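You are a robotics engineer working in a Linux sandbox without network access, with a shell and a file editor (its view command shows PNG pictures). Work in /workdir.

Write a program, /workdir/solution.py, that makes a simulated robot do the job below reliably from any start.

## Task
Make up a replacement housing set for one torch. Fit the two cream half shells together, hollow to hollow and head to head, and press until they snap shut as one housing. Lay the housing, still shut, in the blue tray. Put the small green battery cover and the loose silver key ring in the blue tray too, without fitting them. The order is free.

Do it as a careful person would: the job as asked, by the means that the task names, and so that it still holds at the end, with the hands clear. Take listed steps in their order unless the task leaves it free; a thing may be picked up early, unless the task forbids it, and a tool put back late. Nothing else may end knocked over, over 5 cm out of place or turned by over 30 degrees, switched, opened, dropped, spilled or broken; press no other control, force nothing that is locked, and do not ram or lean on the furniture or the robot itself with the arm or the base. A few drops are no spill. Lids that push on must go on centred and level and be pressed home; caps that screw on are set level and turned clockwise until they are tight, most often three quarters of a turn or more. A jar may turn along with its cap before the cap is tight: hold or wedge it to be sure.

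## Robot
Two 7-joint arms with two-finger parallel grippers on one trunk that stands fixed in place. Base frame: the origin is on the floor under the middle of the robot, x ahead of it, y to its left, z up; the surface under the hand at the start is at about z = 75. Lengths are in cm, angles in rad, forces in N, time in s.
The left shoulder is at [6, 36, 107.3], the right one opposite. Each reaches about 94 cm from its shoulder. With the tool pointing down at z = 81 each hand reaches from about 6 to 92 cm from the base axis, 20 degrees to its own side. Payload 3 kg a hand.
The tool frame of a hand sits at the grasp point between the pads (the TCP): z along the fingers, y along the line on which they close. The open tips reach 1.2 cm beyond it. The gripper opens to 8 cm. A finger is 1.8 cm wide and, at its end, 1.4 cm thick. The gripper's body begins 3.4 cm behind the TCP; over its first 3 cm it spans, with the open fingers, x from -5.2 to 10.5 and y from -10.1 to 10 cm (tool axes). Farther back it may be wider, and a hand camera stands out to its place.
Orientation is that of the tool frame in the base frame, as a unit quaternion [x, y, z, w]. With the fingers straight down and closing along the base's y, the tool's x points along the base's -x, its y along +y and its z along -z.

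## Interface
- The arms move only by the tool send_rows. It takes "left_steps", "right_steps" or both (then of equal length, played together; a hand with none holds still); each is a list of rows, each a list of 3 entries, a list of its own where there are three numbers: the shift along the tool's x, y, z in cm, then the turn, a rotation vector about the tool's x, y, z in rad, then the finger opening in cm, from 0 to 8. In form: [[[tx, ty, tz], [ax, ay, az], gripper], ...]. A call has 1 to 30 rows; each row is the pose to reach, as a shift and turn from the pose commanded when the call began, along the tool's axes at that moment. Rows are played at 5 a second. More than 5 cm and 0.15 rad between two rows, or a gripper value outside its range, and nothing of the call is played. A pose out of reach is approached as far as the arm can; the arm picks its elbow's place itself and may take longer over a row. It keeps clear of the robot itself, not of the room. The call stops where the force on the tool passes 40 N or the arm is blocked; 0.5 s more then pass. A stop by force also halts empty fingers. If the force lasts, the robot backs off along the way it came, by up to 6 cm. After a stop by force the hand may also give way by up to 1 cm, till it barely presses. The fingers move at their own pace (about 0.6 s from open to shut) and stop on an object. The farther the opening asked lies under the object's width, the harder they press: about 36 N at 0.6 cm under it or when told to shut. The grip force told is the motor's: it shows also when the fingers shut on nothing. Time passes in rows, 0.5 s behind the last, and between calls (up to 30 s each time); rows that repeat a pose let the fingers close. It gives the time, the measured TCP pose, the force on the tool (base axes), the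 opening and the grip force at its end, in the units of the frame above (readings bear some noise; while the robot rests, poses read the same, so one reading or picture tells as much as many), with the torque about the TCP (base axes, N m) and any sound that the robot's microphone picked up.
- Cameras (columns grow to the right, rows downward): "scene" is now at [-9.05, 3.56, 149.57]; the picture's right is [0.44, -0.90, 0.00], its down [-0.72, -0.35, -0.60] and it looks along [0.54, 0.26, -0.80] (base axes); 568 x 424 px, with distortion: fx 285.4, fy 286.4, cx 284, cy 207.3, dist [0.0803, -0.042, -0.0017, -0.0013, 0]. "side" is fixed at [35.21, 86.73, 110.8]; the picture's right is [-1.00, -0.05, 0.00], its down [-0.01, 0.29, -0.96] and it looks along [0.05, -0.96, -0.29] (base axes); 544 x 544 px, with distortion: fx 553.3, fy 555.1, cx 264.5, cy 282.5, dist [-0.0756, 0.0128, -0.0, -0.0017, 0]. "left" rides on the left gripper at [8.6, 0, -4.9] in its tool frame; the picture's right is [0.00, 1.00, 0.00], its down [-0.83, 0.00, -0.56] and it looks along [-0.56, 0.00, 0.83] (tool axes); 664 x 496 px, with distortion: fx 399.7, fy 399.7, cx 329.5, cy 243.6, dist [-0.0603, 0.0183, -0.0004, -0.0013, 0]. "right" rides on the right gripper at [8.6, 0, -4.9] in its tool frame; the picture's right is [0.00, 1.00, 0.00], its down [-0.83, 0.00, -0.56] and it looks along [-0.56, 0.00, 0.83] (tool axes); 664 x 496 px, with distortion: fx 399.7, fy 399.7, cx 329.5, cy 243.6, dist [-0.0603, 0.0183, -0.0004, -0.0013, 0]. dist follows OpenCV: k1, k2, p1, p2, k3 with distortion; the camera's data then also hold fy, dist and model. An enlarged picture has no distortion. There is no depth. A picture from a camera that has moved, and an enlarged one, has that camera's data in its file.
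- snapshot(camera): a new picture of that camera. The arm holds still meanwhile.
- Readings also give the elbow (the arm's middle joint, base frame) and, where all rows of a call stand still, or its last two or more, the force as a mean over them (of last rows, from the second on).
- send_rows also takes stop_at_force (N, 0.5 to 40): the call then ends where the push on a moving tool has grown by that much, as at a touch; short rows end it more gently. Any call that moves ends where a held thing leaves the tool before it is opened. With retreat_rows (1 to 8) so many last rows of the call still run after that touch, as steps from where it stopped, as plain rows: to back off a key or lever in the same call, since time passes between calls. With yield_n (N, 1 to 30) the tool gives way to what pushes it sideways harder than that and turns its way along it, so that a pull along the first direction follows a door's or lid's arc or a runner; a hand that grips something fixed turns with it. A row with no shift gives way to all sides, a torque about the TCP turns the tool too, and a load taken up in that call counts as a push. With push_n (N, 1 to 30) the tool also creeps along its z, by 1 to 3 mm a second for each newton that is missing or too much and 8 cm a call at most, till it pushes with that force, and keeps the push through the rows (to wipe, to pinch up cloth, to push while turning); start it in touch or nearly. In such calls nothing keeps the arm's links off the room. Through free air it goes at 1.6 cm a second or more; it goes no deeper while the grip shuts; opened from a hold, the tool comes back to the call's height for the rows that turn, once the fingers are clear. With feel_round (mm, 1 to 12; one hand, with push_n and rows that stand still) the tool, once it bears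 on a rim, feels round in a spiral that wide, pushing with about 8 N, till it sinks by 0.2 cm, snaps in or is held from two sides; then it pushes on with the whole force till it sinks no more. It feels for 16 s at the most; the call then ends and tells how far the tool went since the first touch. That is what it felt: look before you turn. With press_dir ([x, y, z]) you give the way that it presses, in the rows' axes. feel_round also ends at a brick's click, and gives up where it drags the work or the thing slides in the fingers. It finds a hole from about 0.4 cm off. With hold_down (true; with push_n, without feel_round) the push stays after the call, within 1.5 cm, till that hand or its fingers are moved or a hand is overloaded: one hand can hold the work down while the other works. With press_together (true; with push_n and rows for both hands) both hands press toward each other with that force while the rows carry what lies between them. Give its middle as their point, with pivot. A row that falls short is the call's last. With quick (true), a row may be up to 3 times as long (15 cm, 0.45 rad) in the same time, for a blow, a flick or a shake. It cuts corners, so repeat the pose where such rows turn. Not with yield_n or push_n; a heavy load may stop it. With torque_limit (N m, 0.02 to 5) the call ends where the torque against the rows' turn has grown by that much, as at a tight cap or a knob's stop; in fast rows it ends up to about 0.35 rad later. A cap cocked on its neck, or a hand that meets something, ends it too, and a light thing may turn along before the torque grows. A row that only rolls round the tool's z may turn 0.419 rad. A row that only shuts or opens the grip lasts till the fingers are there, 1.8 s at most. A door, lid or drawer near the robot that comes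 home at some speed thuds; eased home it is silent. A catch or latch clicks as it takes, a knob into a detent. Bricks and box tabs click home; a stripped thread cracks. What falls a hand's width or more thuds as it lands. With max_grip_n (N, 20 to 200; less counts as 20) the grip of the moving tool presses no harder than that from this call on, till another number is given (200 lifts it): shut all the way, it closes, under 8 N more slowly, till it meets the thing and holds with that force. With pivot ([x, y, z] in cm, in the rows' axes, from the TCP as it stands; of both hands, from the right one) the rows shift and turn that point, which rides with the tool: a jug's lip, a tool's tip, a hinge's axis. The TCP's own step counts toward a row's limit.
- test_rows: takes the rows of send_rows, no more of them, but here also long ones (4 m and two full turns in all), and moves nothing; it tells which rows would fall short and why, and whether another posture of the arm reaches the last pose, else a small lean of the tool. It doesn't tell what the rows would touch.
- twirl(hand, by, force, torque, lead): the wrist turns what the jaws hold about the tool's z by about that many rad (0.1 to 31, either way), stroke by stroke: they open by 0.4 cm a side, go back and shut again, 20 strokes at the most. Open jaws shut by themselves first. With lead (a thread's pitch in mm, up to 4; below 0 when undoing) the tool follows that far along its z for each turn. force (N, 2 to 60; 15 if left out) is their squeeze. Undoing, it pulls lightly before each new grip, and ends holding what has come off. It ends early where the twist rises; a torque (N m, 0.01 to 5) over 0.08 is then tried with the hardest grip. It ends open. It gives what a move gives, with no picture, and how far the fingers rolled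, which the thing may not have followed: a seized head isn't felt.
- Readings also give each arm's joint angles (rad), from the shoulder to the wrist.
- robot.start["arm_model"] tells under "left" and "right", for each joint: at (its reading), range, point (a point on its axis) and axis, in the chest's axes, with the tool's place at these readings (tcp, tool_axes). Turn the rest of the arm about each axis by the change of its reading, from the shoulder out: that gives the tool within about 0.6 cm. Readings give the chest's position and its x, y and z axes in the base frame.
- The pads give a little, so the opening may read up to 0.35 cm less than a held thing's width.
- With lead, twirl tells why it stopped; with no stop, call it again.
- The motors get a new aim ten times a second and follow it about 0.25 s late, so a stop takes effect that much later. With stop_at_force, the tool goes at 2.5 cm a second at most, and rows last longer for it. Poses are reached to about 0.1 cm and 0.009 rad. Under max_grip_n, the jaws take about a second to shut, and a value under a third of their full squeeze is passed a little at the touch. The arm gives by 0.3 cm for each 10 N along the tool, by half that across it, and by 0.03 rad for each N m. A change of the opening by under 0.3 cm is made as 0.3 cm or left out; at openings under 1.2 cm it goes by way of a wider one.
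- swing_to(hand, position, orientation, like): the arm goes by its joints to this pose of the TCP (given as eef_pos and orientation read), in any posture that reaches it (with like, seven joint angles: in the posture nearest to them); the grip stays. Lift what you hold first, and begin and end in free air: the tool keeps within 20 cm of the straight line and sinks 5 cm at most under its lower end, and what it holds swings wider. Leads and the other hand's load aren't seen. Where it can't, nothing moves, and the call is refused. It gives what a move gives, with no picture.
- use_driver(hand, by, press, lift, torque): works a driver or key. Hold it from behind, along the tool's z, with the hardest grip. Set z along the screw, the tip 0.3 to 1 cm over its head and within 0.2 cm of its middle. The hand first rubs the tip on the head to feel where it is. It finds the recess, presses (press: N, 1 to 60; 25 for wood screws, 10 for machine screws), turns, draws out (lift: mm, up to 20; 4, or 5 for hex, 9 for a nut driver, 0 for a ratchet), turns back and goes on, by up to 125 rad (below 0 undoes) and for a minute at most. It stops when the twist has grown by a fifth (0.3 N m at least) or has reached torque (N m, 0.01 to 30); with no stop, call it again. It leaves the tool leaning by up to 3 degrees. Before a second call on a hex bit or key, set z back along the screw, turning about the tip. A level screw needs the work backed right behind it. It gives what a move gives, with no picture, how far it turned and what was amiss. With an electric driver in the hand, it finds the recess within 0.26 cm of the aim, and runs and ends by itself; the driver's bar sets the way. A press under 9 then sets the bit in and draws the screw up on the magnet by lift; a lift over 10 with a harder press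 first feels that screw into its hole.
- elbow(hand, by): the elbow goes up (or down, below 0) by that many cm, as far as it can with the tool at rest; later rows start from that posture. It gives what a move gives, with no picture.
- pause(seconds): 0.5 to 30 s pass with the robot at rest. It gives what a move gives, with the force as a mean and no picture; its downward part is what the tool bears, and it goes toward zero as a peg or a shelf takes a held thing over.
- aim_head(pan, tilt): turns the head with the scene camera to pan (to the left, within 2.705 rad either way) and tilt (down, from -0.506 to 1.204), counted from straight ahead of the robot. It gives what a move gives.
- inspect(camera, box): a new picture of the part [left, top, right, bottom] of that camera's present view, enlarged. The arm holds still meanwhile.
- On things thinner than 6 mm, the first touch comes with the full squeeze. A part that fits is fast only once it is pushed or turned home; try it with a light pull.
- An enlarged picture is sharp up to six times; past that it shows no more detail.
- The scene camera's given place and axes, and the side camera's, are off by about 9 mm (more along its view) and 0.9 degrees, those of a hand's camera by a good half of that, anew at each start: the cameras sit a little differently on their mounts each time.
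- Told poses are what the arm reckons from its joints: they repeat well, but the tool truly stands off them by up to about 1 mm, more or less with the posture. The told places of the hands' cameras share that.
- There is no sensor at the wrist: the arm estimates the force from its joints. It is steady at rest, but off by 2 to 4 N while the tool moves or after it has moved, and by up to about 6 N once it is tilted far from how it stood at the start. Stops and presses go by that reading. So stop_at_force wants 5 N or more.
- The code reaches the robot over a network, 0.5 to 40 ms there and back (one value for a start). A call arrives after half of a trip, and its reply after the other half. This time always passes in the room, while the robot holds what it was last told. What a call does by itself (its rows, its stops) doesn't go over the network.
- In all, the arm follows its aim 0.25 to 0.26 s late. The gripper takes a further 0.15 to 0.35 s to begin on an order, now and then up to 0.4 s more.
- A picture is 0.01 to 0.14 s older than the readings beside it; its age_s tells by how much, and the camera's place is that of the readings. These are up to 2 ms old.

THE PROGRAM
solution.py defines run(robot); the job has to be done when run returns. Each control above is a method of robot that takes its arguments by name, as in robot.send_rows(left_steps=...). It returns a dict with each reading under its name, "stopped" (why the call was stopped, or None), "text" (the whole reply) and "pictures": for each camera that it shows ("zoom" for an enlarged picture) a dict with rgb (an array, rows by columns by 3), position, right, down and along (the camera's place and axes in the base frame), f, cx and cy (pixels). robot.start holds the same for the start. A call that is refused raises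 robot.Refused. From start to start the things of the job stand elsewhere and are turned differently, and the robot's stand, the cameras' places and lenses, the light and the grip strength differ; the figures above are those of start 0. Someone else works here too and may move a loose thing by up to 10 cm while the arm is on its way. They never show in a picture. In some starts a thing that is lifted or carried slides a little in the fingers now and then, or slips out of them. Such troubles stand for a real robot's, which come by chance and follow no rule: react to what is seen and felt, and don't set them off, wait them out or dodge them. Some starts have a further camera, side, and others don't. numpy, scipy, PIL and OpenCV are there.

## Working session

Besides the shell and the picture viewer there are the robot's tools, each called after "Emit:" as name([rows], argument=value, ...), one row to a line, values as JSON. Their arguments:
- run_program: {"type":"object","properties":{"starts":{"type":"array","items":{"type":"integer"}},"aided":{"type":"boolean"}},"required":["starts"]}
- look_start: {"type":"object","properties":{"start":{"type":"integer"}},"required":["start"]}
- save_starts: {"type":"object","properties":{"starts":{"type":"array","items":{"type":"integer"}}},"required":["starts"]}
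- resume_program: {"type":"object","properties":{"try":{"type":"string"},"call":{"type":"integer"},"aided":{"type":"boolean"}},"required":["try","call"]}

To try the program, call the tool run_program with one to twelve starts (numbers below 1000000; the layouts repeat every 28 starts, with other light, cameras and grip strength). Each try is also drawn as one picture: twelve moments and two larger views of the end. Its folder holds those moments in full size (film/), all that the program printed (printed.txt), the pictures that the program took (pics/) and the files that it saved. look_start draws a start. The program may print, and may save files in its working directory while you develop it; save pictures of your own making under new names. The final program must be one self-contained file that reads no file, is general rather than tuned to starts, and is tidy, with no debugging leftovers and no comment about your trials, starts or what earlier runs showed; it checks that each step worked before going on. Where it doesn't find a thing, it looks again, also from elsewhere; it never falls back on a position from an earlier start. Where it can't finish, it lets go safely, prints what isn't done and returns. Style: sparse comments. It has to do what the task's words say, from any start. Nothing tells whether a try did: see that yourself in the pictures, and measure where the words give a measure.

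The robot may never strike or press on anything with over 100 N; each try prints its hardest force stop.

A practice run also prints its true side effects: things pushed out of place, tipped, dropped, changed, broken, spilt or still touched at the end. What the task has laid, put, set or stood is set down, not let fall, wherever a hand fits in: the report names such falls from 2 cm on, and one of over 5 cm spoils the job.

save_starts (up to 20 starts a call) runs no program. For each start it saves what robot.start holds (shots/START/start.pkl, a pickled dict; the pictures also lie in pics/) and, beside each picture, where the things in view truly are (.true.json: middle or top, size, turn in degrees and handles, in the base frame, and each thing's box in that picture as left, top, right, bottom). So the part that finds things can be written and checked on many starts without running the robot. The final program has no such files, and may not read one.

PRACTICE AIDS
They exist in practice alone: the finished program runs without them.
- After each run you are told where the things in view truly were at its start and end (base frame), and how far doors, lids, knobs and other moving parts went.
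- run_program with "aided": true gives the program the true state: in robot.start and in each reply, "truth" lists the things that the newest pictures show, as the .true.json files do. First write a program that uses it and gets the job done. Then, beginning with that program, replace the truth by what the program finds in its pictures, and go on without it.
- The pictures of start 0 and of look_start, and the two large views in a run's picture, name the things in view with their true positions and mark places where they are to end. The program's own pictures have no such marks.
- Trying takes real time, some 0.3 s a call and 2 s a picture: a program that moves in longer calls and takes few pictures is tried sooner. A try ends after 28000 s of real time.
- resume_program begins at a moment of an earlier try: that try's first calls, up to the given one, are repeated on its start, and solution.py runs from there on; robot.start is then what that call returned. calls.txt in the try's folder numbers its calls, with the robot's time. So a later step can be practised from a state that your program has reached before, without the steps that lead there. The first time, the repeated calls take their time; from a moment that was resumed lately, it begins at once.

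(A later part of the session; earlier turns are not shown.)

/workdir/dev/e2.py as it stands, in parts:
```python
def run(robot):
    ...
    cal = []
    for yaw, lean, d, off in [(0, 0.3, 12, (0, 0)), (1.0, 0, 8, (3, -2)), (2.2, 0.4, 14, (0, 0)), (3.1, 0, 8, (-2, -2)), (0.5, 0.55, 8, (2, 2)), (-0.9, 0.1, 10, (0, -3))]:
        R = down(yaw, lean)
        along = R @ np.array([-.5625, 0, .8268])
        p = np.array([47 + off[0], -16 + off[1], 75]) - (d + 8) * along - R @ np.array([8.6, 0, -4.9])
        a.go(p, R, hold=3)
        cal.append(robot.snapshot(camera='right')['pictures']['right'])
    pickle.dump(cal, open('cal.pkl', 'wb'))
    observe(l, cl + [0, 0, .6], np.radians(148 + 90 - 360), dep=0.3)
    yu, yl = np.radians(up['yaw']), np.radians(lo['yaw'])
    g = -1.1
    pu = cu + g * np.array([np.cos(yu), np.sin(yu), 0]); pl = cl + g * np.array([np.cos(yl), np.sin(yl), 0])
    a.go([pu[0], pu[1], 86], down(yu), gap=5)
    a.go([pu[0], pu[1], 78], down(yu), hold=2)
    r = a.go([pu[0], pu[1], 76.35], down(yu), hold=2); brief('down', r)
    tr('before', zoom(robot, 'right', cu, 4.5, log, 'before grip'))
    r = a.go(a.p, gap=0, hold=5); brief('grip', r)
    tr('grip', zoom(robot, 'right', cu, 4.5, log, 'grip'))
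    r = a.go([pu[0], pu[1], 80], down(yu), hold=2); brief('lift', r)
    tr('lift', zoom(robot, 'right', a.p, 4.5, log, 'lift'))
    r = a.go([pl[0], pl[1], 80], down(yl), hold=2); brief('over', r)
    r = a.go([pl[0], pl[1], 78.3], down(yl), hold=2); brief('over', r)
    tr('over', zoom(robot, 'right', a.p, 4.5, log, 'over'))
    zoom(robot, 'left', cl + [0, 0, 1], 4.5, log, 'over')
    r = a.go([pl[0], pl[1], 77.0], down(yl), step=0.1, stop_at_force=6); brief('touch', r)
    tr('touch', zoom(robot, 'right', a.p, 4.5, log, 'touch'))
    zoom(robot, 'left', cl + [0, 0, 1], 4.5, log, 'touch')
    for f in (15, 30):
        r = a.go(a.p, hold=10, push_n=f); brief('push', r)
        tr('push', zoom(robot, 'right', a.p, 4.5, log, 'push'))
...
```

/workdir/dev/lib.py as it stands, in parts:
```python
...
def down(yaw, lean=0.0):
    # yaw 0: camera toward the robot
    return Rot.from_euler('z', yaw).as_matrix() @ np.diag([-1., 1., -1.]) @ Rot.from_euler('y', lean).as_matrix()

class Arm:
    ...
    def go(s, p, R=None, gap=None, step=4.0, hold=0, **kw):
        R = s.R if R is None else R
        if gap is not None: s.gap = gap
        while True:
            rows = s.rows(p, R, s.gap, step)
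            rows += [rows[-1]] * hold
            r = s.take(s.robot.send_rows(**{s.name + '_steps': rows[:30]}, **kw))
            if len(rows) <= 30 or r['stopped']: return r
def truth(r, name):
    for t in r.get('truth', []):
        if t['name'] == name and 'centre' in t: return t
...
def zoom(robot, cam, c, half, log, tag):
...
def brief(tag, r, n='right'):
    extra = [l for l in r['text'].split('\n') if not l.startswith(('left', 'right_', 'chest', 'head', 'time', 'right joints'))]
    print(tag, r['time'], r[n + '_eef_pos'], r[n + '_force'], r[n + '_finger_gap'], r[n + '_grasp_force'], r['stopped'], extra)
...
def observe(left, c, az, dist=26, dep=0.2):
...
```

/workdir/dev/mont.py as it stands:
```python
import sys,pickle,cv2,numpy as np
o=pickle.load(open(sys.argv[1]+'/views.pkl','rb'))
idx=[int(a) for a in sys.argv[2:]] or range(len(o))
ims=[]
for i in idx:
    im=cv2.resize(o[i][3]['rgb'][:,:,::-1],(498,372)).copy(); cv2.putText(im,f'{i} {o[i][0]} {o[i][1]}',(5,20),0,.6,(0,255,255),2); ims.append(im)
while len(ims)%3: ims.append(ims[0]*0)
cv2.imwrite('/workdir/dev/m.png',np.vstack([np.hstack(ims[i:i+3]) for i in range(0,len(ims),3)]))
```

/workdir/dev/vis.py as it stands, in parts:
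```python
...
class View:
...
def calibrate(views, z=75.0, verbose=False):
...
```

```bash
cd /workdir; python3 - <<'E'
s=open('dev/e2.py').read()
s=s.replace("    observe(l, cl + [0, 0, .6], np.radians(148 + 90 - 360), dep=0.3)\n","")
s=s.replace("    r = a.go([pl[0], pl[1], 78.3]","    brief('obs', observe(l, cl + [0, 0, .6], np.radians(148 + 90 - 360), dist=30, dep=0.3), 'left')\n    r = a.go([pl[0], pl[1], 78.3]")
open('dev/e2.py','w').write(s)
E
cat dev/lib.py dev/e2.py > solution.py
cat > dev/t1.py <<'E'
import sys,pickle,time; sys.path.insert(0,'dev')
np_=__import__('numpy'); np_.set_printoptions(suppress=True,linewidth=150)
from vis import *
o=pickle.load(open('runs/004_start0/cal.pkl','rb'))
t=time.time(); x=calibrate([View(p) for p in o],verbose=True); print(time.time()-t)
for k in range(6):
    print(calibrate([View(p) for i,p in enumerate(o) if i!=k]).round(4))
E
python3 dev/t1.py
```

```text
15 297 [ 0.1975  0.1196  0.5077  0.0008 -0.0018  0.0041 74.9834] 0.007 0.0188
15 286 [ 0.1978  0.1219  0.5082  0.0009 -0.0019  0.0041 74.9837] 0.0071 0.0172
15 287 [ 0.1977  0.1228  0.5071  0.001  -0.0019  0.0041 74.9839] 0.0071 0.0173
5.998966932296753
[ 0.2013  0.1227  0.5037  0.0009 -0.0022  0.0052 74.9885]
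[ 0.2179  0.1516  0.4333  0.0021 -0.0027  0.004  74.9937]
[ 0.1907  0.1339  0.5269  0.0025 -0.0011  0.002  74.9538]
[ 0.1645  0.1113  0.4911  0.0006 -0.0003  0.0031 74.9769]
[ 0.2044  0.1725  0.5167  0.0028 -0.0021  0.0043 75.0274]
[ 0.2011  0.1092  0.5276  0.0003 -0.002   0.004  74.9751]
```

Emit:
run_program(starts=[0], aided=true)

```text
start 0: the program ran to its end; ended at 52 s after 52 calls; force stops 0; side effects: upper shell is still touched; picture: runs/005_start0/film.png
truly, at the start (base frame, cm): lower shell middle [42.2, -9.7, 75.7], turned 148.0 degrees; blue parts tray top [37.8, 18.3, 75.3], turned -134.0 degrees; battery cover middle [59.9, -0.7, 75.2], turned -172.0 degrees; blue parts tray middle [37.8, 18.3, 77.0], turned -134.0 degrees; key ring middle [55.2, -6.7, 75.1], turned 157.0 degrees; press lever middle [63.9, 31.2, 100.2], turned to -0.0 degrees (shut 0.0, open 100.0); press ram middle [69.0, 27.0, 91.0], slid to -0.0 (shut 0.0, open 5.2); screw jar middle [56.0, 46.0, 78.0], turned 90.0 degrees; torch button middle [63.0, 41.2, 76.4], slid to -0.0 (shut 0.0, open 0.1); torch middle [64.0, 42.0, 76.2], turned 159.0 degrees; tester power slider middle [80.3, 44.9, 81.7], slid to 0.0 (shut 0.0, open 1.0); light module middle [68.4, -16.1, 75.7], turned -131.0 degrees; light module middle [68.1, -22.0, 75.5], turned -96.0 degrees; light tester middle [86.0, 42.0, 78.1], turned 90.0 degrees; mating upper half middle [47.8, 2.0, 75.7], turned 90.0 degrees; light module middle [71.6, -17.7, 75.7], turned -106.0 degrees
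truly, at the end (base frame, cm): lower shell middle [42.2, -9.8, 76.5], turned 148.0 degrees; blue parts tray top [37.8, 18.3, 75.3], turned -134.0 degrees; battery cover middle [59.9, -0.7, 75.2], turned -172.0 degrees; blue parts tray middle [37.8, 18.3, 77.0], turned -134.0 degrees; key ring middle [55.2, -6.7, 75.1], turned 157.0 degrees; mating upper half middle [42.2, -9.8, 77.7], turned 148.0 degrees; light module middle [68.4, -16.1, 75.7], turned -131.0 degrees; press ram middle [69.0, 27.0, 91.0], slid to -0.0 (shut 0.0, open 5.2); light module middle [68.1, -22.0, 75.5], turned -96.0 degrees; light module middle [71.6, -17.7, 75.7], turned -106.0 degrees; press lever middle [63.9, 31.2, 100.2], turned to -0.0 degrees (shut 0.0, open 100.0); light module middle [72.3, -20.5, 75.7], turned 59.0 degrees; light module middle [72.0, -25.9, 75.5], turned -80.0 degrees; light module middle [79.8, -10.3, 75.5], turned 100.0 degrees; light module middle [76.3, -18.7, 75.7], turned -144.0 degrees; light module middle [76.5, -22.5, 75.7], turned -95.0 degrees
truly, parts that move: press lever turns from 0 (shut) to 100 (open) degrees: -0 at the start, -0 to -0 on the way, -0 at the end; press ram slides from 0 (shut) to 52 (open) mm: -0 at the start, -0 to -0 on the way, -0 at the end; torch button slides from 0 (shut) to 1 (open) mm: -0 at the start, -0 to -0 on the way, -0 at the end; tester power slider slides from 0 (shut) to 10 (open) mm: 0 at the start, 0 to 0 on the way, 0 at the end
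down 28.8 [47.84, 0.97, 76.37] [-0.5, -0.4, -0.4] 5.0 0.2 None []
   truth before [('lower', [42.2, -9.7, 75.7], 148.0, 4), ('matin', [47.8, 2.0, 75.7], 90.0, 0)]
grip 31.0 [47.84, 0.97, 76.37] [-0.3, -0.4, -0.3] 2.96 36.2 None []
   truth grip [('lower', [42.2, -9.7, 75.7], 148.0, 4), ('matin', [47.8, 2.0, 75.7], 90.0, 0)]
lift 32.2 [47.78, 0.88, 79.96] [-0.8, -1.2, 0.2] 2.96 36.2 None []
   truth lift [('lower', [42.2, -9.7, 75.7], 148.0, 4), ('matin', [47.7, 1.9, 79.2], 89.0, 0)]
over 35.0 [43.11, -10.34, 80.04] [-0.9, -0.4, 0.8] 2.96 35.9 None []
observe [-0.50615906 -0.81002382 -0.29608935] [57.38477182 14.60071466 85.1826805 ] [52.2024446   6.30725746 86.70978634]
obs 40.7 [52.2, 6.28, 86.66] [-0.6, 3.3, 1.1] 8.0 0.2 None []
over 41.9 [43.13, -10.25, 78.28] [-0.8, 0.1, 0.4] 2.96 36.2 None []
   truth over [('lower', [42.2, -9.7, 75.7], 148.0, 4), ('matin', [42.2, -9.7, 77.5], 148.0, 1)]
touch 44.4 [43.16, -10.23, 77.7] [0.4, -1.2, 1.3] 2.96 35.7 stopped in row 9 (right hand): the force on the tool changed by as much as was asked; the commanded pose now lies on the row's line, as far along as the tool got ["stopped in row 9 (right hand): the force on the tool changed by as much as was asked; the commanded pose now lies on the row's line, as far along as the tool got"]
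   truth touch [('lower', [42.2, -9.7, 75.7], 148.0, 2), ('matin', [42.3, -9.7, 77.0], 148.0, 2)]
push 47.4 [43.21, -10.16, 77.71] [-0.6, -1.9, 14.2] 2.96 36.1 None []
   truth push [('lower', [42.3, -9.6, 75.7], 148.0, 2), ('matin', [42.3, -9.7, 77.0], 148.0, 2)]
push 50.3 [43.28, -10.13, 77.56] [-3.1, -1.5, 29.9] 2.96 35.5 None ['heard: snap']
   truth push [('lower', [42.4, -9.6, 75.7], 148.0, 2), ('matin', [42.4, -9.6, 76.9], 148.0, 2)]
up 51.7 [43.11, -10.29, 78.4] [-1.0, 0.0, 1.1] 2.96 36.0 None []
   truth up [('lower', [42.2, -9.8, 76.5], 148.0, 2), ('matin', [42.2, -9.8, 77.7], 148.0, 2)]
```

```bash
cd /workdir; python3 dev/mont.py runs/005_start0
```

```text
(no output)
```

View /workdir/dev/m.png

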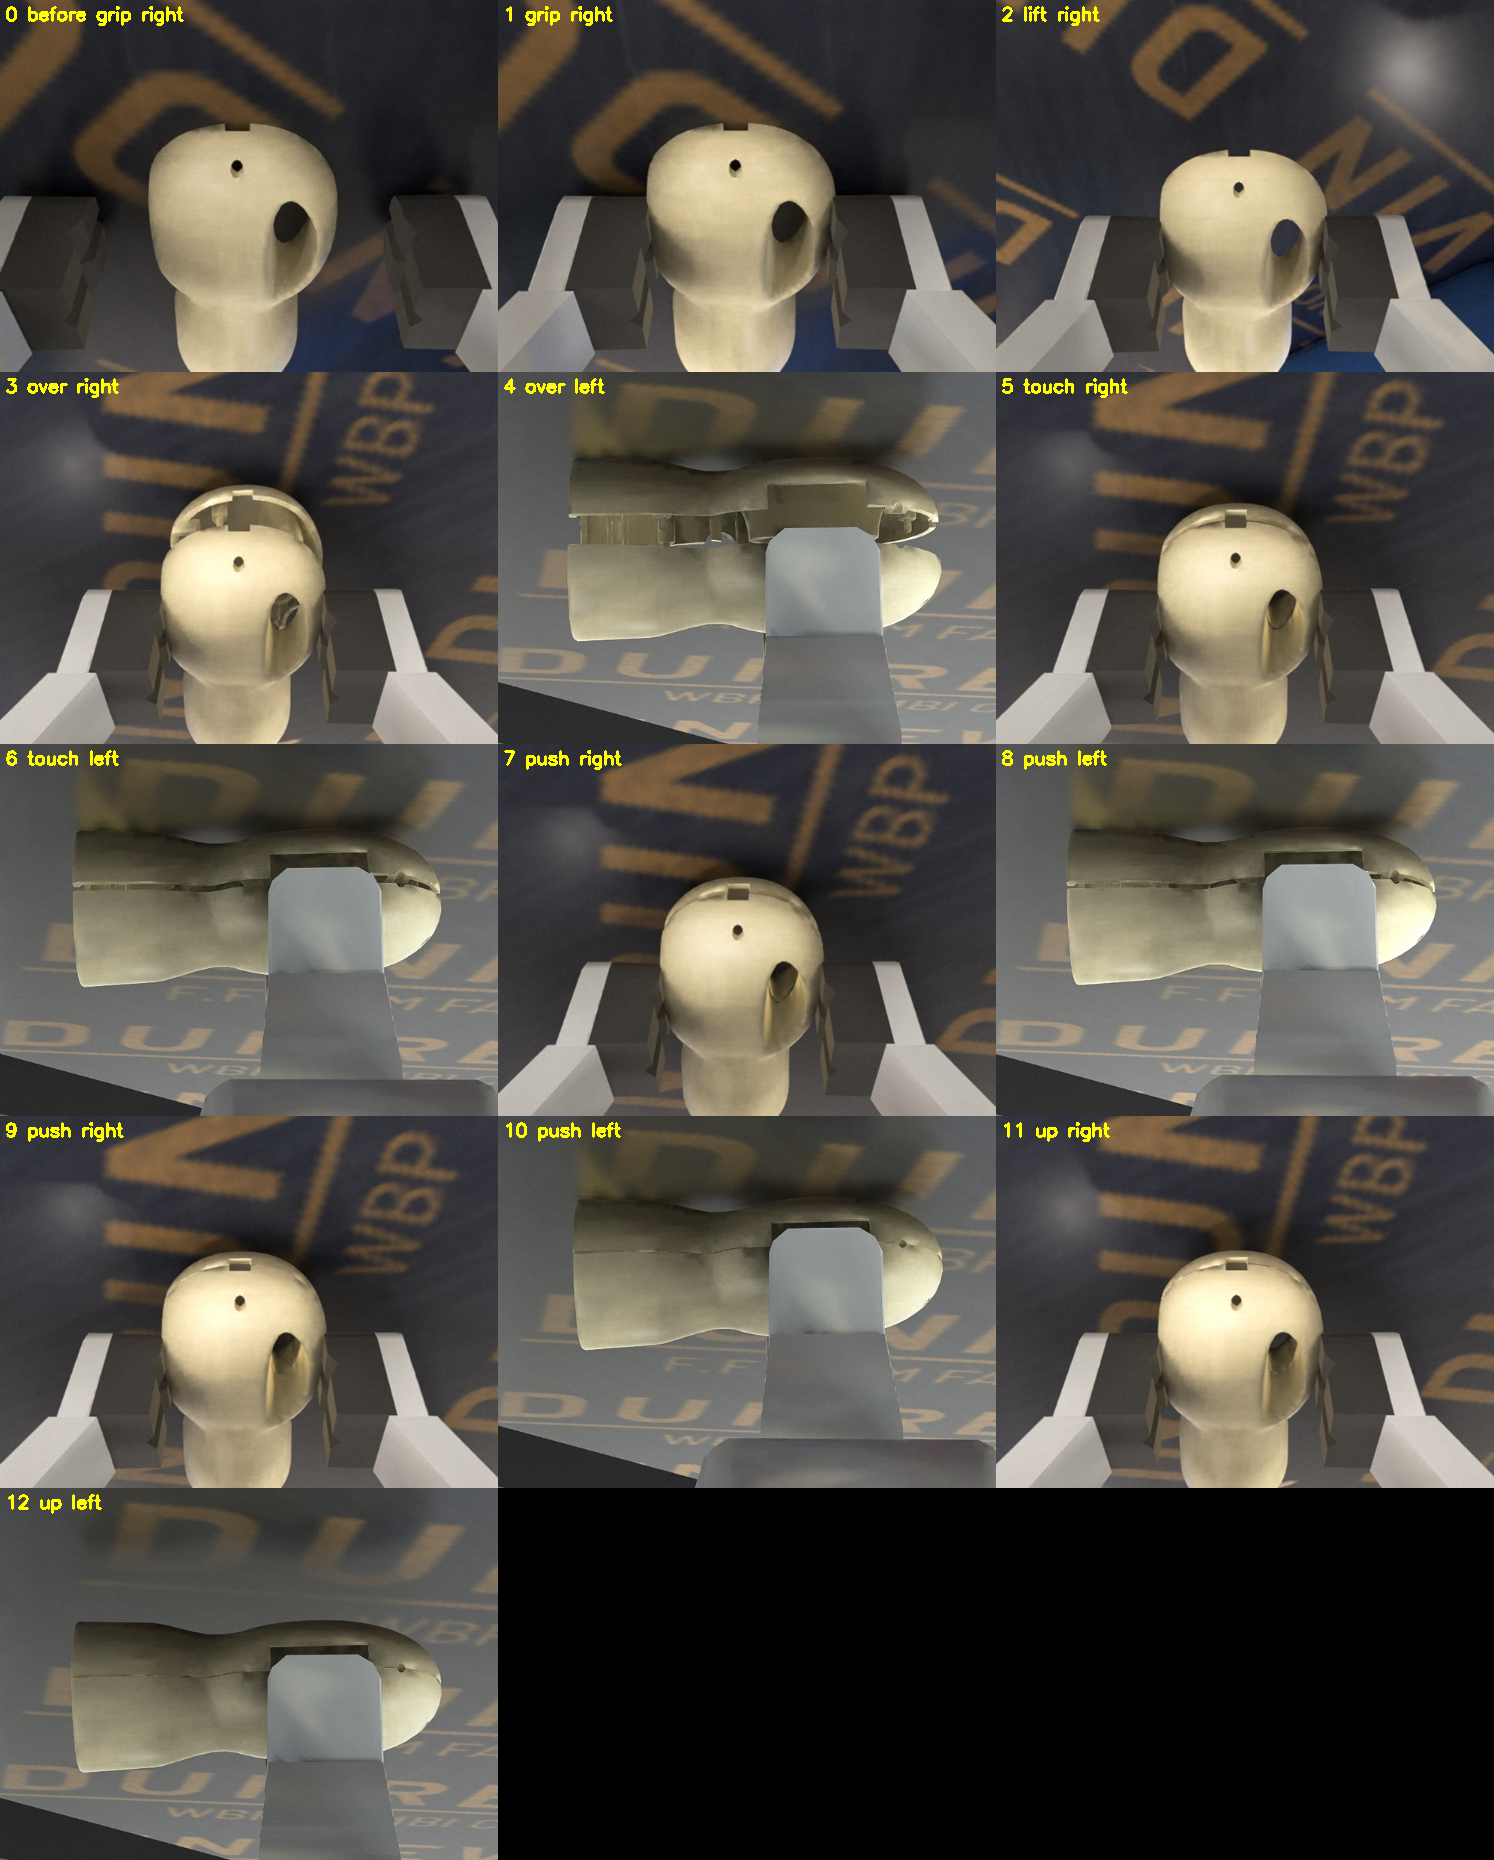

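```bash
cd /workdir; cat > dev/e3.py <<'E'
def run(robot):
    a = Arm(robot, 'right'); l = Arm(robot, 'left')
    lo = truth(robot.start, 'lower shell')
    mode = {42.2: 0, 48.8: 1, 41.9: 2, 47.9: 3, 34.9: 4, 42.7: 5}[lo['centre'][0]]
    l.go([35, 45, l.p[2]])
    up = truth(robot.start, 'mating upper half')
    log = []
    cu = np.array(up['centre'])
    yu = np.radians(up['yaw'])
    g = -1.1
    pu = cu + g * np.array([np.cos(yu), np.sin(yu), 0])
    a.go([pu[0], pu[1], 86], down(yu), gap=5)
    a.go([pu[0], pu[1], 78], down(yu), hold=2)
    r = a.go([pu[0], pu[1], 76.35], down(yu), hold=2)
    r = a.go(a.p, gap=0, hold=5)
    pg = a.p.copy()
    r = a.go([pu[0], pu[1], 80], down(yu), hold=2)
    for k in (.4, .3, .22, .15, .1, .05, 0):
        cl = np.array(lo['centre']); yl = np.radians(lo['yaw'])
        e = [(1, 0, 0), (-1, 0, 0), (0, 1, 0), (0, -1, 0), (0, 0, .5), (0, 0, -.5)][mode]
        ex, ey = np.array([np.cos(yl), np.sin(yl), 0]), np.array([-np.sin(yl), np.cos(yl), 0])
        yl += k * e[2]
        pl = cl + g * np.array([np.cos(yl), np.sin(yl), 0]) + k * (e[0] * ex + e[1] * ey)
        r = a.go([pl[0], pl[1], 79.3], down(yl), hold=2)
        r = a.go([pl[0], pl[1], 78.3], down(yl), hold=2)
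        def rel(r):
            L, U = truth(r, 'lower shell'), truth(r, 'mating upper half')
            if not L or not U: return None
            d = np.array(U['centre']) - L['centre']
            return [round(float(v), 2) for v in (d @ ex, d @ ey, d[2])], U['yaw'] - L['yaw'], U['tilt'], L['tilt']
        s0 = rel(robot.snapshot(camera='right'))
        r = a.go([pl[0], pl[1], 77.0], down(yl), step=0.1, stop_at_force=6)
        z1 = a.p[2]
        r = a.go(a.p, hold=10, push_n=30)
        snap = [x for x in r['text'].split('\n') if 'heard' in x]
        s1 = rel(zoom(robot, 'right', a.p, 4.5, log, f'push {k}'))
        print(e, k, s0, round(z1 - pg[2], 2), round(a.p[2] - pg[2], 2), r['right_force'], s1, snap, r['stopped'])
        r = a.go(a.p + [0, 0, 2.5], hold=2)
        if snap: break
        lo = truth(robot.snapshot(camera='right'), 'lower shell') or lo
    pickle.dump(log, open('views.pkl', 'wb'))
E
cat dev/lib.py dev/e3.py > solution.py
```

```text
(no output)
```

Emit:
run_program(starts=[0,3,6,7,8,24], aided=true)

```text
start 0: the program ran to its end; ended at 21 s after 14 calls; force stops 0; side effects: upper shell is still touched; picture: runs/006_start0/film.png
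truly, at the start (base frame, cm): lower shell middle [42.2, -9.7, 75.7], turned 148.0 degrees; blue parts tray top [37.8, 18.3, 75.3], turned -134.0 degrees; battery cover middle [59.9, -0.7, 75.2], turned -172.0 degrees; blue parts tray middle [37.8, 18.3, 77.0], turned -134.0 degrees; key ring middle [55.2, -6.7, 75.1], turned 157.0 degrees; press lever middle [63.9, 31.2, 100.2], turned to -0.0 degrees (shut 0.0, open 100.0); press ram middle [69.0, 27.0, 91.0], slid to -0.0 (shut 0.0, open 5.2); screw jar middle [56.0, 46.0, 78.0], turned 90.0 degrees; torch button middle [63.0, 41.2, 76.4], slid to -0.0 (shut 0.0, open 0.1); torch middle [64.0, 42.0, 76.2], turned 159.0 degrees; tester power slider middle [80.3, 44.9, 81.7], slid to 0.0 (shut 0.0, open 1.0); light module middle [68.4, -16.1, 75.7], turned -131.0 degrees; light module middle [68.1, -22.0, 75.5], turned -96.0 degrees; light tester middle [86.0, 42.0, 78.1], turned 90.0 degrees; mating upper half middle [47.8, 2.0, 75.7], turned 90.0 degrees; light module middle [71.6, -17.7, 75.7], turned -106.0 degrees
truly, at the end (base frame, cm): lower shell middle [42.0, -9.6, 77.0], turned 148.0 degrees; blue parts tray top [37.8, 18.3, 75.3], turned -134.0 degrees; battery cover middle [59.9, -0.7, 75.2], turned -172.0 degrees; blue parts tray middle [37.8, 18.3, 77.0], turned -134.0 degrees; key ring middle [55.2, -6.7, 75.1], turned 157.0 degrees; mating upper half middle [41.9, -9.5, 78.3], turned 148.0 degrees; light module middle [68.4, -16.1, 75.7], turned -131.0 degrees; light module middle [68.1, -22.0, 75.5], turned -96.0 degrees; light module middle [71.6, -17.7, 75.7], turned -106.0 degrees; steel parts dish middle [40.0, 52.0, 76.7], turned 90.0 degrees; light module middle [72.3, -20.5, 75.7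], turned 59.0 degrees; press lever middle [63.9, 31.2, 100.2], turned to -0.0 degrees (shut 0.0, open 100.0); light module middle [72.0, -25.9, 75.5], turned -80.0 degrees; screw jar middle [56.0, 46.0, 78.0], turned 90.0 degrees; light module middle [76.3, -18.7, 75.7], turned -144.0 degrees; pliers middle [39.9, 63.8, 75.8], turned 180.0 degrees
truly, parts that move: press lever turns from 0 (shut) to 100 (open) degrees: -0 at the start, -0 to -0 on the way, -0 at the end; press ram slides from 0 (shut) to 52 (open) mm: -0 at the start, -0 to -0 on the way, -0 at the end; torch button slides from 0 (shut) to 1 (open) mm: -0 at the start, -0 to -0 on the way, -0 at the end; tester power slider slides from 0 (shut) to 10 (open) mm: 0 at the start, 0 to 0 on the way, 0 at the end
(1, 0, 0) 0.4 ([0.45, 0.04, 1.9], 0.0, 1, 4) 1.37 1.19 [-2.8, -2.6, 30.0] ([0.22, 0.02, 1.2], 0.0, 3, 2) ['heard: snap'] None

start 3: the program ran to its end; ended at 77 s after 69 calls; force stops 2, the hardest at 42 N; side effects: none; picture: runs/006_start3/film.png
truly, at the start (base frame, cm): lower shell middle [48.8, -24.6, 75.7], turned 133.0 degrees; blue parts tray top [43.7, 8.8, 75.3], turned -159.0 degrees; battery cover middle [64.1, -7.2, 75.2], turned -121.0 degrees; blue parts tray middle [43.7, 8.8, 77.0], turned -159.0 degrees; key ring middle [69.2, -8.4, 75.1], turned 42.0 degrees; press lever middle [73.9, 26.2, 100.2], turned to -0.0 degrees (shut 0.0, open 100.0); press ram middle [79.0, 22.0, 91.0], slid to -0.0 (shut 0.0, open 5.2); mating upper half middle [57.8, -3.0, 75.7], turned 90.0 degrees; light module middle [78.1, -26.9, 75.5], turned -96.0 degrees; torch button middle [73.0, 36.3, 76.4], slid to -0.0 (shut 0.0, open 0.1); light module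 middle [78.4, -21.1, 75.7], turned -131.0 degrees; screw jar middle [66.0, 41.0, 78.0], turned 90.0 degrees; torch middle [74.0, 37.0, 76.2], turned 159.0 degrees; light module middle [82.3, -25.5, 75.7], turned 59.0 degrees; light module middle [82.0, -30.9, 75.5], turned -80.0 degrees; torch middle [77.8, -45.2, 76.2], turned 64.0 degrees
truly, at the end (base frame, cm): lower shell middle [54.6, -31.3, 75.7], turned 127.0 degrees; blue parts tray top [43.7, 8.8, 75.3], turned -159.0 degrees; battery cover middle [64.1, -7.2, 75.2], turned -121.0 degrees; blue parts tray middle [43.7, 8.8, 77.0], turned -159.0 degrees; key ring middle [69.2, -8.4, 75.1], turned 42.0 degrees; light module middle [78.1, -26.9, 75.5], turned -96.0 degrees; light module middle [78.4, -21.1, 75.7], turned -131.0 degrees; light module middle [82.0, -30.9, 75.5], turned -80.0 degrees; light module middle [82.3, -25.5, 75.7], turned 59.0 degrees; light module middle [81.6, -22.7, 75.7], turned -106.0 degrees; mating upper half middle [59.2, -2.4, 75.7], turned 83.0 degrees; light module middle [86.5, -27.5, 75.7], turned -95.0 degrees; light module middle [87.7, -35.7, 75.7], turned -17.0 degrees; light module middle [86.3, -23.7, 75.7], turned -144.0 degrees; light module middle [88.0, -21.3, 75.8], turned -68.0 degrees; light module middle [89.8, -29.3, 75.5], turned -118.0 degrees
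truly, parts that move: press lever turns from 0 (shut) to 100 (open) degrees: -0 at the start, -0 to -0 on the way, -0 at the end; press ram slides from 0 (shut) to 52 (open) mm: -0 at the start, -0 to -0 on the way, -0 at the end; torch button slides from 0 (shut) to 1 (open) mm: -0 at the start, -0 to -0 on the way, -0 at the end
(-1, 0, 0) 0.4 ([18.01, -23.36, 0.0], -51.0, 0, 4) -0.26 -1.11 [0.1, 0.4, -1.6] ([18.01, -23.36, 0.0], -51.0, 0, 4) [] stopped in row 3 (right hand): the force on the tool passed its limit at 40 N (the readings are from after the stop); the commanded pose is now the measured one
(-1, 0, 0) 0.3 ([17.6, -23.67, 0.0], -51.0, 0, 4) 0.02 -0.01 [-5.2, -2.7, 30.2] ([17.73, -23.38, 0.0], -47.0, 0, 4) [] None
(-1, 0, 0) 0.22 ([19.12, -22.18, 0.0], -47.0, 0, 4) 0.04 -0.01 [-8.5, -2.7, 30.3] ([19.18, -22.1, 0.0], -47.0, 0, 4) [] None
(-1, 0, 0) 0.15 ([19.12, -22.18, 0.0], -47.0, 0, 4) 0.04 0.01 [-7.5, 0.1, 28.1] ([19.18, -22.1, 0.1], -46.0, 0, 3) [] None
(-1, 0, 0) 0.1 ([19.5, -21.84, 0.0], -46.0, 0, 4) 0.03 0.0 [-7.0, 0.9, 29.1] ([19.63, -21.68, 0.1], -46.0, 0, 3) [] None
(-1, 0, 0) 0.05 ([19.56, -21.76, 0.0], -46.0, 0, 4) 0.04 0.01 [-7.5, -0.7, 29.3] ([19.55, -21.62, 0.1], -45.0, 0, 3) [] None
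(-1, 0, 0) 0 ([19.94, -21.42, 0.0], -45.0, 0, 4) 0.05 -0.03 [-9.9, -1.9, 29.9] ([19.94, -21.42, 0.1], -45.0, 0, 3) [] None

start 6: the program ran to its end; ended at 73 s after 69 calls; force stops 2, the hardest at 40 N; side effects: none; picture: runs/006_start6/film.png
truly, at the start (base frame, cm): lower shell middle [41.9, -12.2, 75.7], turned 126.0 degrees; blue parts tray top [42.4, 28.4, 75.3], turned 98.0 degrees; battery cover middle [66.5, -7.4, 75.2], turned -137.0 degrees; blue parts tray middle [42.4, 28.4, 77.0], turned 98.0 degrees; key ring middle [61.3, -15.6, 75.1], turned 24.0 degrees; press lever middle [68.9, 26.2, 100.2], turned to -0.0 degrees (shut 0.0, open 100.0); press ram middle [74.0, 22.0, 91.0], slid to -0.0 (shut 0.0, open 5.2); light module middle [73.4, -21.1, 75.7], turned -131.0 degrees; light module middle [73.1, -26.9, 75.5], turned -96.0 degrees; mating upper half middle [52.8, -3.0, 75.7], turned 90.0 degrees; light module middle [76.6, -22.7, 75.7], turned -106.0 degrees; light module middle [77.3, -25.5, 75.7], turned 59.0 degrees; light module middle [77.0, -30.9, 75.5], turned -80.0 degrees; light module middle [81.3, -23.7, 75.7], turned -144.0 degrees; screw jar middle [61.0, 41.0, 78.0], turned 90.0 degrees; light module middle [81.5, -27.5, 75.7], turned -95.0 degrees
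truly, at the end (base frame, cm): lower shell middle [42.4, -11.8, 75.7], turned 122.0 degrees; blue parts tray top [42.4, 28.4, 75.3], turned 98.0 degrees; battery cover middle [66.5, -7.4, 75.2], turned -137.0 degrees; blue parts tray middle [42.4, 28.4, 77.0], turned 98.0 degrees; key ring middle [61.3, -15.6, 75.1], turned 24.0 degrees; mating upper half middle [52.2, -2.6, 75.7], turned 90.0 degrees; light module middle [73.4, -21.1, 75.7], turned -131.0 degrees; light module middle [73.1, -26.9, 75.5], turned -96.0 degrees; light module middle [76.6, -22.7, 75.7], turned -106.0 degrees; steel parts dish middle [45.0, 47.0, 76.7], turned 90.0 degrees; light module middle [77.3, -25.5, 75.7], turned 59.0 degrees; light module middle [77.0, -30.9, 75.5], turned -80.0 degrees; pliers middle [44.9, 58.8, 75.8], turned -180.0 degrees; light module middle [81.3, -23.7, 75.7], turned -144.0 degrees; press lever middle [68.9, 26.2, 100.2], turned to -0.0 degrees (shut 0.0, open 100.0); light module middle [83.0, -21.3, 75.8], turned -68.0 degrees
truly, parts that move: press lever turns from 0 (shut) to 100 (open) degrees: -0 at the start, -0 to -0 on the way, -0 at the end; press ram slides from 0 (shut) to 52 (open) mm: -0 at the start, -0 to -0 on the way, -0 at the end
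(0, 1, 0) 0.4 ([1.71, -13.98, 0.0], -36.0, 0, 4) 0.82 0.63 [-1.5, -0.5, 2.1] ([1.71, -13.98, 0.0], -35.0, 0, 22) [] stopped in row 4 (right hand): the force on the tool passed its limit at 40 N (the readings are from after the stop); the commanded pose is now the measured one
(0, 1, 0) 0.3 ([1.99, -13.72, 0.0], -35.0, 0, 4) 0.81 0.65 [-0.2, 0.7, 0.9] ([1.96, -13.58, 0.0], -36.0, 0, 23) [] stopped in row 4 (right hand): the force on the tool passed its limit at 40 N (the readings are from after the stop); the commanded pose is now the measured one
(0, 1, 0) 0.22 ([1.96, -13.58, 0.0], -35.0, 0, 22) 0.78 0.69 [-11.2, -5.9, 30.3] ([1.94, -13.44, 0.0], -35.0, 0, 12) [] None
(0, 1, 0) 0.15 ([2.0, -13.36, 0.0], -35.0, 0, 4) 0.85 0.79 [-7.2, -5.4, 29.5] ([1.92, -13.3, 0.1], -35.0, 0, 4) [] None
(0, 1, 0) 0.1 ([2.0, -13.36, 0.0], -35.0, 0, 4) 0.84 0.79 [-6.7, -4.2, 29.5] ([1.92, -13.3, 0.1], -34.0, 0, 3) [] None
(0, 1, 0) 0.05 ([2.15, -13.27, 0.0], -34.0, 0, 4) 0.8 0.76 [-7.0, -5.7, 29.8] ([2.15, -13.27, 0.1], -34.0, 0, 3) [] None
(0, 1, 0) 0 ([2.43, -13.15, 0.0], -33.0, 0, 4) 0.81 0.78 [-4.5, -4.7, 30.0] ([2.43, -13.15, 0.1], -32.0, 0, 3) [] None

start 7: the program ran to its end; ended at 80 s after 69 calls; force stops 0; side effects: upper shell tipped; picture: runs/006_start7/film.png
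truly, at the start (base frame, cm): lower shell middle [47.9, -11.0, 75.7], turned 13.0 degrees; blue parts tray top [47.0, 16.1, 75.3], turned 135.0 degrees; battery cover middle [69.2, -9.3, 75.2], turned -138.0 degrees; blue parts tray middle [47.0, 16.1, 77.0], turned 135.0 degrees; key ring middle [68.1, -22.5, 75.1], turned -165.0 degrees; press lever middle [73.9, 21.2, 100.2], turned to -0.0 degrees (shut 0.0, open 100.0); press ram middle [79.0, 17.0, 91.0], slid to -0.0 (shut 0.0, open 5.2); screw jar middle [66.0, 36.0, 78.0], turned 90.0 degrees; mating upper half middle [57.8, -8.0, 75.7], turned 90.0 degrees; torch button middle [73.0, 31.2, 76.4], slid to -0.0 (shut 0.0, open 0.1); steel parts dish middle [50.0, 42.0, 76.7], turned 90.0 degrees; torch middle [74.0, 32.0, 76.2], turned 159.0 degrees; light module middle [78.4, -26.1, 75.7], turned -131.0 degrees; light module middle [78.1, -32.0, 75.5], turned -96.0 degrees; light module middle [81.6, -27.7, 75.7], turned -106.0 degrees; light module middle [82.3, -30.5, 75.7], turned 59.0 degrees
truly, at the end (base frame, cm): lower shell middle [48.2, -11.7, 75.7], turned 7.0 degrees; blue parts tray top [47.0, 16.1, 75.3], turned 135.0 degrees; battery cover middle [69.2, -9.3, 75.2], turned -138.0 degrees; blue parts tray middle [47.0, 16.1, 77.0], turned 135.0 degrees; key ring middle [68.1, -22.5, 75.1], turned -165.0 degrees; mating upper half middle [55.2, -7.3, 75.5], turned 106.0 degrees; steel parts dish middle [50.0, 42.0, 76.7], turned 90.0 degrees; pliers middle [49.9, 53.8, 75.8], turned 180.0 degrees; light module middle [78.4, -26.1, 75.7], turned -131.0 degrees; light module middle [78.1, -32.0, 75.5], turned -96.0 degrees; light module middle [81.6, -27.7, 75.7], turned -106.0 degrees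; screw jar middle [66.0, 36.0, 78.0], turned 90.0 degrees; light module middle [82.3, -30.5, 75.7], turned 59.0 degrees; light module middle [82.0, -35.9, 75.5], turned -80.0 degrees; light module middle [86.3, -28.7, 75.7], turned -144.0 degrees; light module middle [88.0, -26.3, 75.8], turned -68.0 degrees
truly, parts that move: press lever turns from 0 (shut) to 100 (open) degrees: -0 at the start, -0 to -0 on the way, -0 at the end; press ram slides from 0 (shut) to 52 (open) mm: -0 at the start, -0 to -0 on the way, -0 at the end; torch button slides from 0 (shut) to 1 (open) mm: -0 at the start, -0 to -0 on the way, -0 at the end
(0, -1, 0) 0.4 ([7.95, 1.96, -0.2], 93.0, 177, 4) 0.79 0.77 [-7.5, -3.3, 29.7] ([7.8, 2.2, -0.1], 95.0, 177, 3) [] None
(0, -1, 0) 0.3 ([7.81, 2.45, -0.2], 95.0, 177, 4) 0.79 0.76 [-6.0, -5.3, 29.9] ([7.73, 2.57, -0.1], 97.0, 177, 3) [] None
(0, -1, 0) 0.22 ([7.69, 2.71, -0.2], 96.0, 177, 4) 0.8 0.77 [-7.7, -6.2, 31.9] ([7.51, 2.84, -0.1], 97.0, 177, 3) [] None
(0, -1, 0) 0.15 ([7.56, 2.95, -0.2], 97.0, 177, 4) 0.81 0.75 [-6.6, -2.8, 28.8] ([7.56, 2.95, -0.1], 97.0, 177, 4) [] None
(0, -1, 0) 0.1 ([7.57, 3.05, -0.2], 97.0, 177, 4) 0.79 0.75 [-8.0, -4.9, 29.5] ([7.57, 3.05, -0.1], 97.0, 177, 4) [] None
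(0, -1, 0) 0.05 ([7.57, 3.05, -0.2], 97.0, 177, 4) 0.81 0.73 [-8.5, -5.8, 31.8] ([7.49, 3.17, -0.1], 99.0, 177, 4) [] None
(0, -1, 0) 0 ([7.37, 3.43, -0.2], 99.0, 177, 4) 0.82 0.75 [-5.3, -3.4, 29.9] ([7.37, 3.43, -0.1], 99.0, 177, 5) [] None

start 8: the program ran to its end; ended at 77 s after 69 calls; force stops 0; side effects: none; picture: runs/006_start8/film.png
truly, at the start (base frame, cm): lower shell middle [34.9, -20.2, 75.7], turned 59.0 degrees; blue parts tray top [40.5, 24.1, 75.3], turned 76.0 degrees; battery cover middle [64.9, -10.0, 75.2], turned -140.0 degrees; blue parts tray middle [40.5, 24.1, 77.0], turned 76.0 degrees; key ring middle [64.0, -23.2, 75.1], turned 138.0 degrees; press lever middle [68.9, 21.2, 100.2], turned to -0.0 degrees (shut 0.0, open 100.0); press ram middle [74.0, 17.0, 91.0], slid to -0.0 (shut 0.0, open 5.2); screw jar middle [61.0, 36.0, 78.0], turned 90.0 degrees; torch button middle [68.0, 31.3, 76.4], slid to -0.0 (shut 0.0, open 0.1); torch middle [69.0, 32.0, 76.2], turned 159.0 degrees; steel parts dish middle [45.0, 42.0, 76.7], turned 90.0 degrees; mating upper half middle [52.8, -8.0, 75.7], turned 90.0 degrees; tester power slider middle [85.3, 34.9, 81.7], slid to 0.0 (shut 0.0, open 1.0); light module middle [73.4, -26.1, 75.7], turned -131.0 degrees; kitchen scale middle [71.0, 49.0, 75.9], turned 90.0 degrees; light module middle [73.1, -31.9, 75.5], turned -96.0 degrees
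truly, at the end (base frame, cm): lower shell middle [35.1, -20.5, 75.7], turned 54.0 degrees; blue parts tray top [40.5, 24.1, 75.3], turned 76.0 degrees; battery cover middle [64.9, -10.0, 75.2], turned -140.0 degrees; blue parts tray middle [40.5, 24.1, 77.0], turned 76.0 degrees; key ring middle [64.0, -23.2, 75.1], turned 138.0 degrees; mating upper half middle [52.2, -7.0, 75.7], turned 88.0 degrees; steel parts dish middle [45.0, 42.0, 76.7], turned 90.0 degrees; pliers middle [44.9, 53.8, 75.8], turned -180.0 degrees; screw jar middle [61.0, 36.0, 78.0], turned 90.0 degrees; light module middle [73.4, -26.1, 75.7], turned -131.0 degrees; light module middle [73.1, -31.9, 75.5], turned -96.0 degrees; press lever middle [68.9, 21.2, 100.2], turned to -0.0 degrees (shut 0.0, open 100.0); light module middle [76.6, -27.7, 75.7], turned -106.0 degrees; light module middle [77.3, -30.5, 75.7], turned 59.0 degrees; torch button middle [68.0, 31.3, 76.4], slid to -0.0 (shut 0.0, open 0.1); torch middle [69.0, 32.0, 76.2], turned 159.0 degrees
truly, parts that move: press lever turns from 0 (shut) to 100 (open) degrees: -0 at the start, -0 to -0 on the way, -0 at the end; press ram slides from 0 (shut) to 52 (open) mm: -0 at the start, -0 to -0 on the way, -0 at the end; torch button slides from 0 (shut) to 1 (open) mm: -0 at the start, -0 to -0 on the way, -0 at the end; tester power slider slides from 0 (shut) to 10 (open) mm: 0 at the start, 0 to 0 on the way, 0 at the end
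(0, 0, 0.5) 0.4 ([20.22, -8.03, 0.0], 29.0, 0, 4) 0.87 0.82 [-8.1, -4.2, 31.4] ([20.22, -8.03, 0.1], 29.0, 0, 4) [] None
(0, 0, 0.5) 0.3 ([20.22, -8.03, 0.0], 29.0, 0, 4) 0.85 0.81 [-4.2, -2.7, 29.1] ([20.17, -7.94, 0.1], 30.0, 0, 4) [] None
(0, 0, 0.5) 0.22 ([20.31, -7.59, 0.0], 30.0, 0, 4) 0.89 0.81 [-6.2, -3.6, 29.5] ([20.34, -7.45, 0.1], 32.0, 0, 4) [] None
(0, 0, 0.5) 0.15 ([20.59, -6.74, 0.0], 32.0, 0, 4) 0.85 0.8 [-6.7, -0.6, 30.5] ([20.59, -6.74, 0.1], 32.0, 0, 3) [] None
(0, 0, 0.5) 0.1 ([20.59, -6.74, 0.0], 32.0, 0, 4) 0.86 0.8 [-7.3, -2.5, 31.1] ([20.59, -6.74, 0.1], 33.0, 0, 4) [] None
(0, 0, 0.5) 0.05 ([20.7, -6.38, 0.0], 33.0, 0, 4) 0.88 0.83 [-7.4, -3.5, 31.3] ([20.78, -6.32, 0.1], 33.0, 0, 4) [] None
(0, 0, 0.5) 0 ([20.87, -6.26, 0.0], 33.0, 0, 4) 0.87 0.8 [-6.3, -4.2, 31.7] ([20.87, -6.26, 0.1], 34.0, 0, 4) [] None

start 24: the program ran to its end; ended at 76 s after 69 calls; force stops 2, the hardest at 40 N; side effects: none; picture: runs/006_start24/film.png
truly, at the start (base frame, cm): lower shell middle [42.7, -17.5, 75.7], turned 94.0 degrees; blue parts tray top [40.3, 28.1, 75.3], turned 67.0 degrees; battery cover middle [67.6, -19.3, 75.2], turned 32.0 degrees; blue parts tray middle [40.3, 28.1, 77.0], turned 67.0 degrees; key ring middle [61.4, -14.5, 75.1], turned 31.0 degrees; press lever middle [68.9, 26.2, 100.2], turned to -0.0 degrees (shut 0.0, open 100.0); press ram middle [74.0, 22.0, 91.0], slid to -0.0 (shut 0.0, open 5.2); screw jar middle [61.0, 41.0, 78.0], turned 90.0 degrees; torch button middle [68.0, 36.3, 76.4], slid to -0.0 (shut 0.0, open 0.1); torch middle [69.0, 37.0, 76.2], turned 159.0 degrees; steel parts dish middle [45.0, 47.0, 76.7], turned 90.0 degrees; light module middle [73.1, -26.9, 75.5],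 turned -96.0 degrees; light module middle [73.4, -21.1, 75.7], turned -131.0 degrees; mating upper half middle [52.8, -3.0, 75.7], turned 90.0 degrees; light module middle [77.3, -25.5, 75.7], turned 59.0 degrees; light module middle [77.0, -30.9, 75.5], turned -80.0 degrees
truly, at the end (base frame, cm): lower shell middle [43.3, -17.6, 75.7], turned 90.0 degrees; blue parts tray top [40.3, 28.1, 75.3], turned 67.0 degrees; battery cover middle [67.6, -19.3, 75.2], turned 32.0 degrees; blue parts tray middle [40.3, 28.1, 77.0], turned 67.0 degrees; key ring middle [61.4, -14.5, 75.1], turned 31.0 degrees; mating upper half middle [53.6, -2.7, 75.7], turned 89.0 degrees; light module middle [73.4, -21.1, 75.7], turned -131.0 degrees; steel parts dish middle [45.0, 47.0, 76.7], turned 90.0 degrees; light module middle [73.1, -26.9, 75.5], turned -96.0 degrees; light module middle [76.6, -22.7, 75.7], turned -106.0 degrees; pliers middle [44.9, 58.8, 75.8], turned -180.0 degrees; light module middle [77.3, -25.5, 75.7], turned 59.0 degrees; screw jar middle [61.0, 41.0, 78.0], turned 90.0 degrees; light module middle [81.3, -23.7, 75.7], turned -144.0 degrees; press lever middle [68.9, 26.2, 100.2], turned to -0.0 degrees (shut 0.0, open 100.0); light module middle [83.0, -21.3, 75.8], turned -68.0 degrees
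truly, parts that move: press lever turns from 0 (shut) to 100 (open) degrees: -0 at the start, -0 to -0 on the way, -0 at the end; press ram slides from 0 (shut) to 52 (open) mm: -0 at the start, -0 to -0 on the way, -0 at the end; torch button slides from 0 (shut) to 1 (open) mm: -0 at the start, -0 to -0 on the way, -0 at the end
(0, 0, -0.5) 0.4 ([14.0, -11.91, 0.0], -5.0, 0, 4) -0.11 -0.3 [-0.1, 0.1, 2.3] ([14.12, -11.71, 0.0], -5.0, 0, 23) [] stopped in row 5 (right hand): the force on the tool passed its limit at 40 N (the readings are from after the stop); the commanded pose is now the measured one
(0, 0, -0.5) 0.3 ([14.23, -11.26, 0.0], -4.0, 0, 4) -0.12 -0.17 [-8.7, -4.5, 29.9] ([14.23, -11.26, 0.1], -4.0, 0, 4) [] None
(0, 0, -0.5) 0.22 ([14.33, -11.27, 0.0], -4.0, 0, 4) -0.12 -0.15 [-6.9, -4.3, 32.5] ([14.24, -11.16, 0.1], -3.0, 0, 3) [] None
(0, 0, -0.5) 0.15 ([14.43, -10.91, 0.0], -3.0, 0, 4) -0.11 -0.15 [-8.0, -4.6, 29.6] ([14.43, -10.91, 0.1], -3.0, 0, 4) [] None
(0, 0, -0.5) 0.1 ([14.43, -10.91, 0.0], -3.0, 0, 4) -0.02 -0.17 [-8.7, -5.5, 29.9] ([14.43, -10.91, 0.1], -3.0, 0, 4) [] None
(0, 0, -0.5) 0.05 ([14.62, -10.66, 0.0], -2.0, 0, 4) -0.12 -0.17 [-8.1, -1.7, 30.4] ([14.62, -10.66, 0.1], -2.0, 0, 4) [] None
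(0, 0, -0.5) 0 ([14.62, -10.66, 0.0], -2.0, 0, 4) -0.11 -0.19 [-8.0, -4.9, 30.9] ([14.72, -10.56, 0.1], -1.0, 0, 4) [] None
```

```bash
cd /workdir; for s in 6 8; do head -12 runs/006_start$s/calls.txt | cut -c1-260; done; ls runs/006_start6/film
```

```text
1 2.0 s send_rows
2 5.1 s send_rows
3 6.6 s send_rows
4 7.7 s send_rows
5 9.8 s send_rows
6 10.5 s send_rows
7 12.4 s send_rows
8 13.5 s send_rows
9 13.5 s snapshot
10 16.6 s send_rows
11 17.7 s send_rows
12 17.7 s snapshot
1 2.0 s send_rows
2 5.1 s send_rows
3 6.4 s send_rows
4 7.5 s send_rows
5 9.7 s send_rows
6 10.5 s send_rows
7 12.6 s send_rows
8 13.7 s send_rows
9 13.7 s snapshot
10 17.0 s send_rows
11 19.7 s send_rows
12 19.7 s snapshot
00_0s.png
01_5s.png
02_10s.png
03_17s.png
04_24s.png
05_32s.png
06_44s.png
07_50s.png
08_56s.png
09_62s.png
10_69s.png
11_73s.png
```

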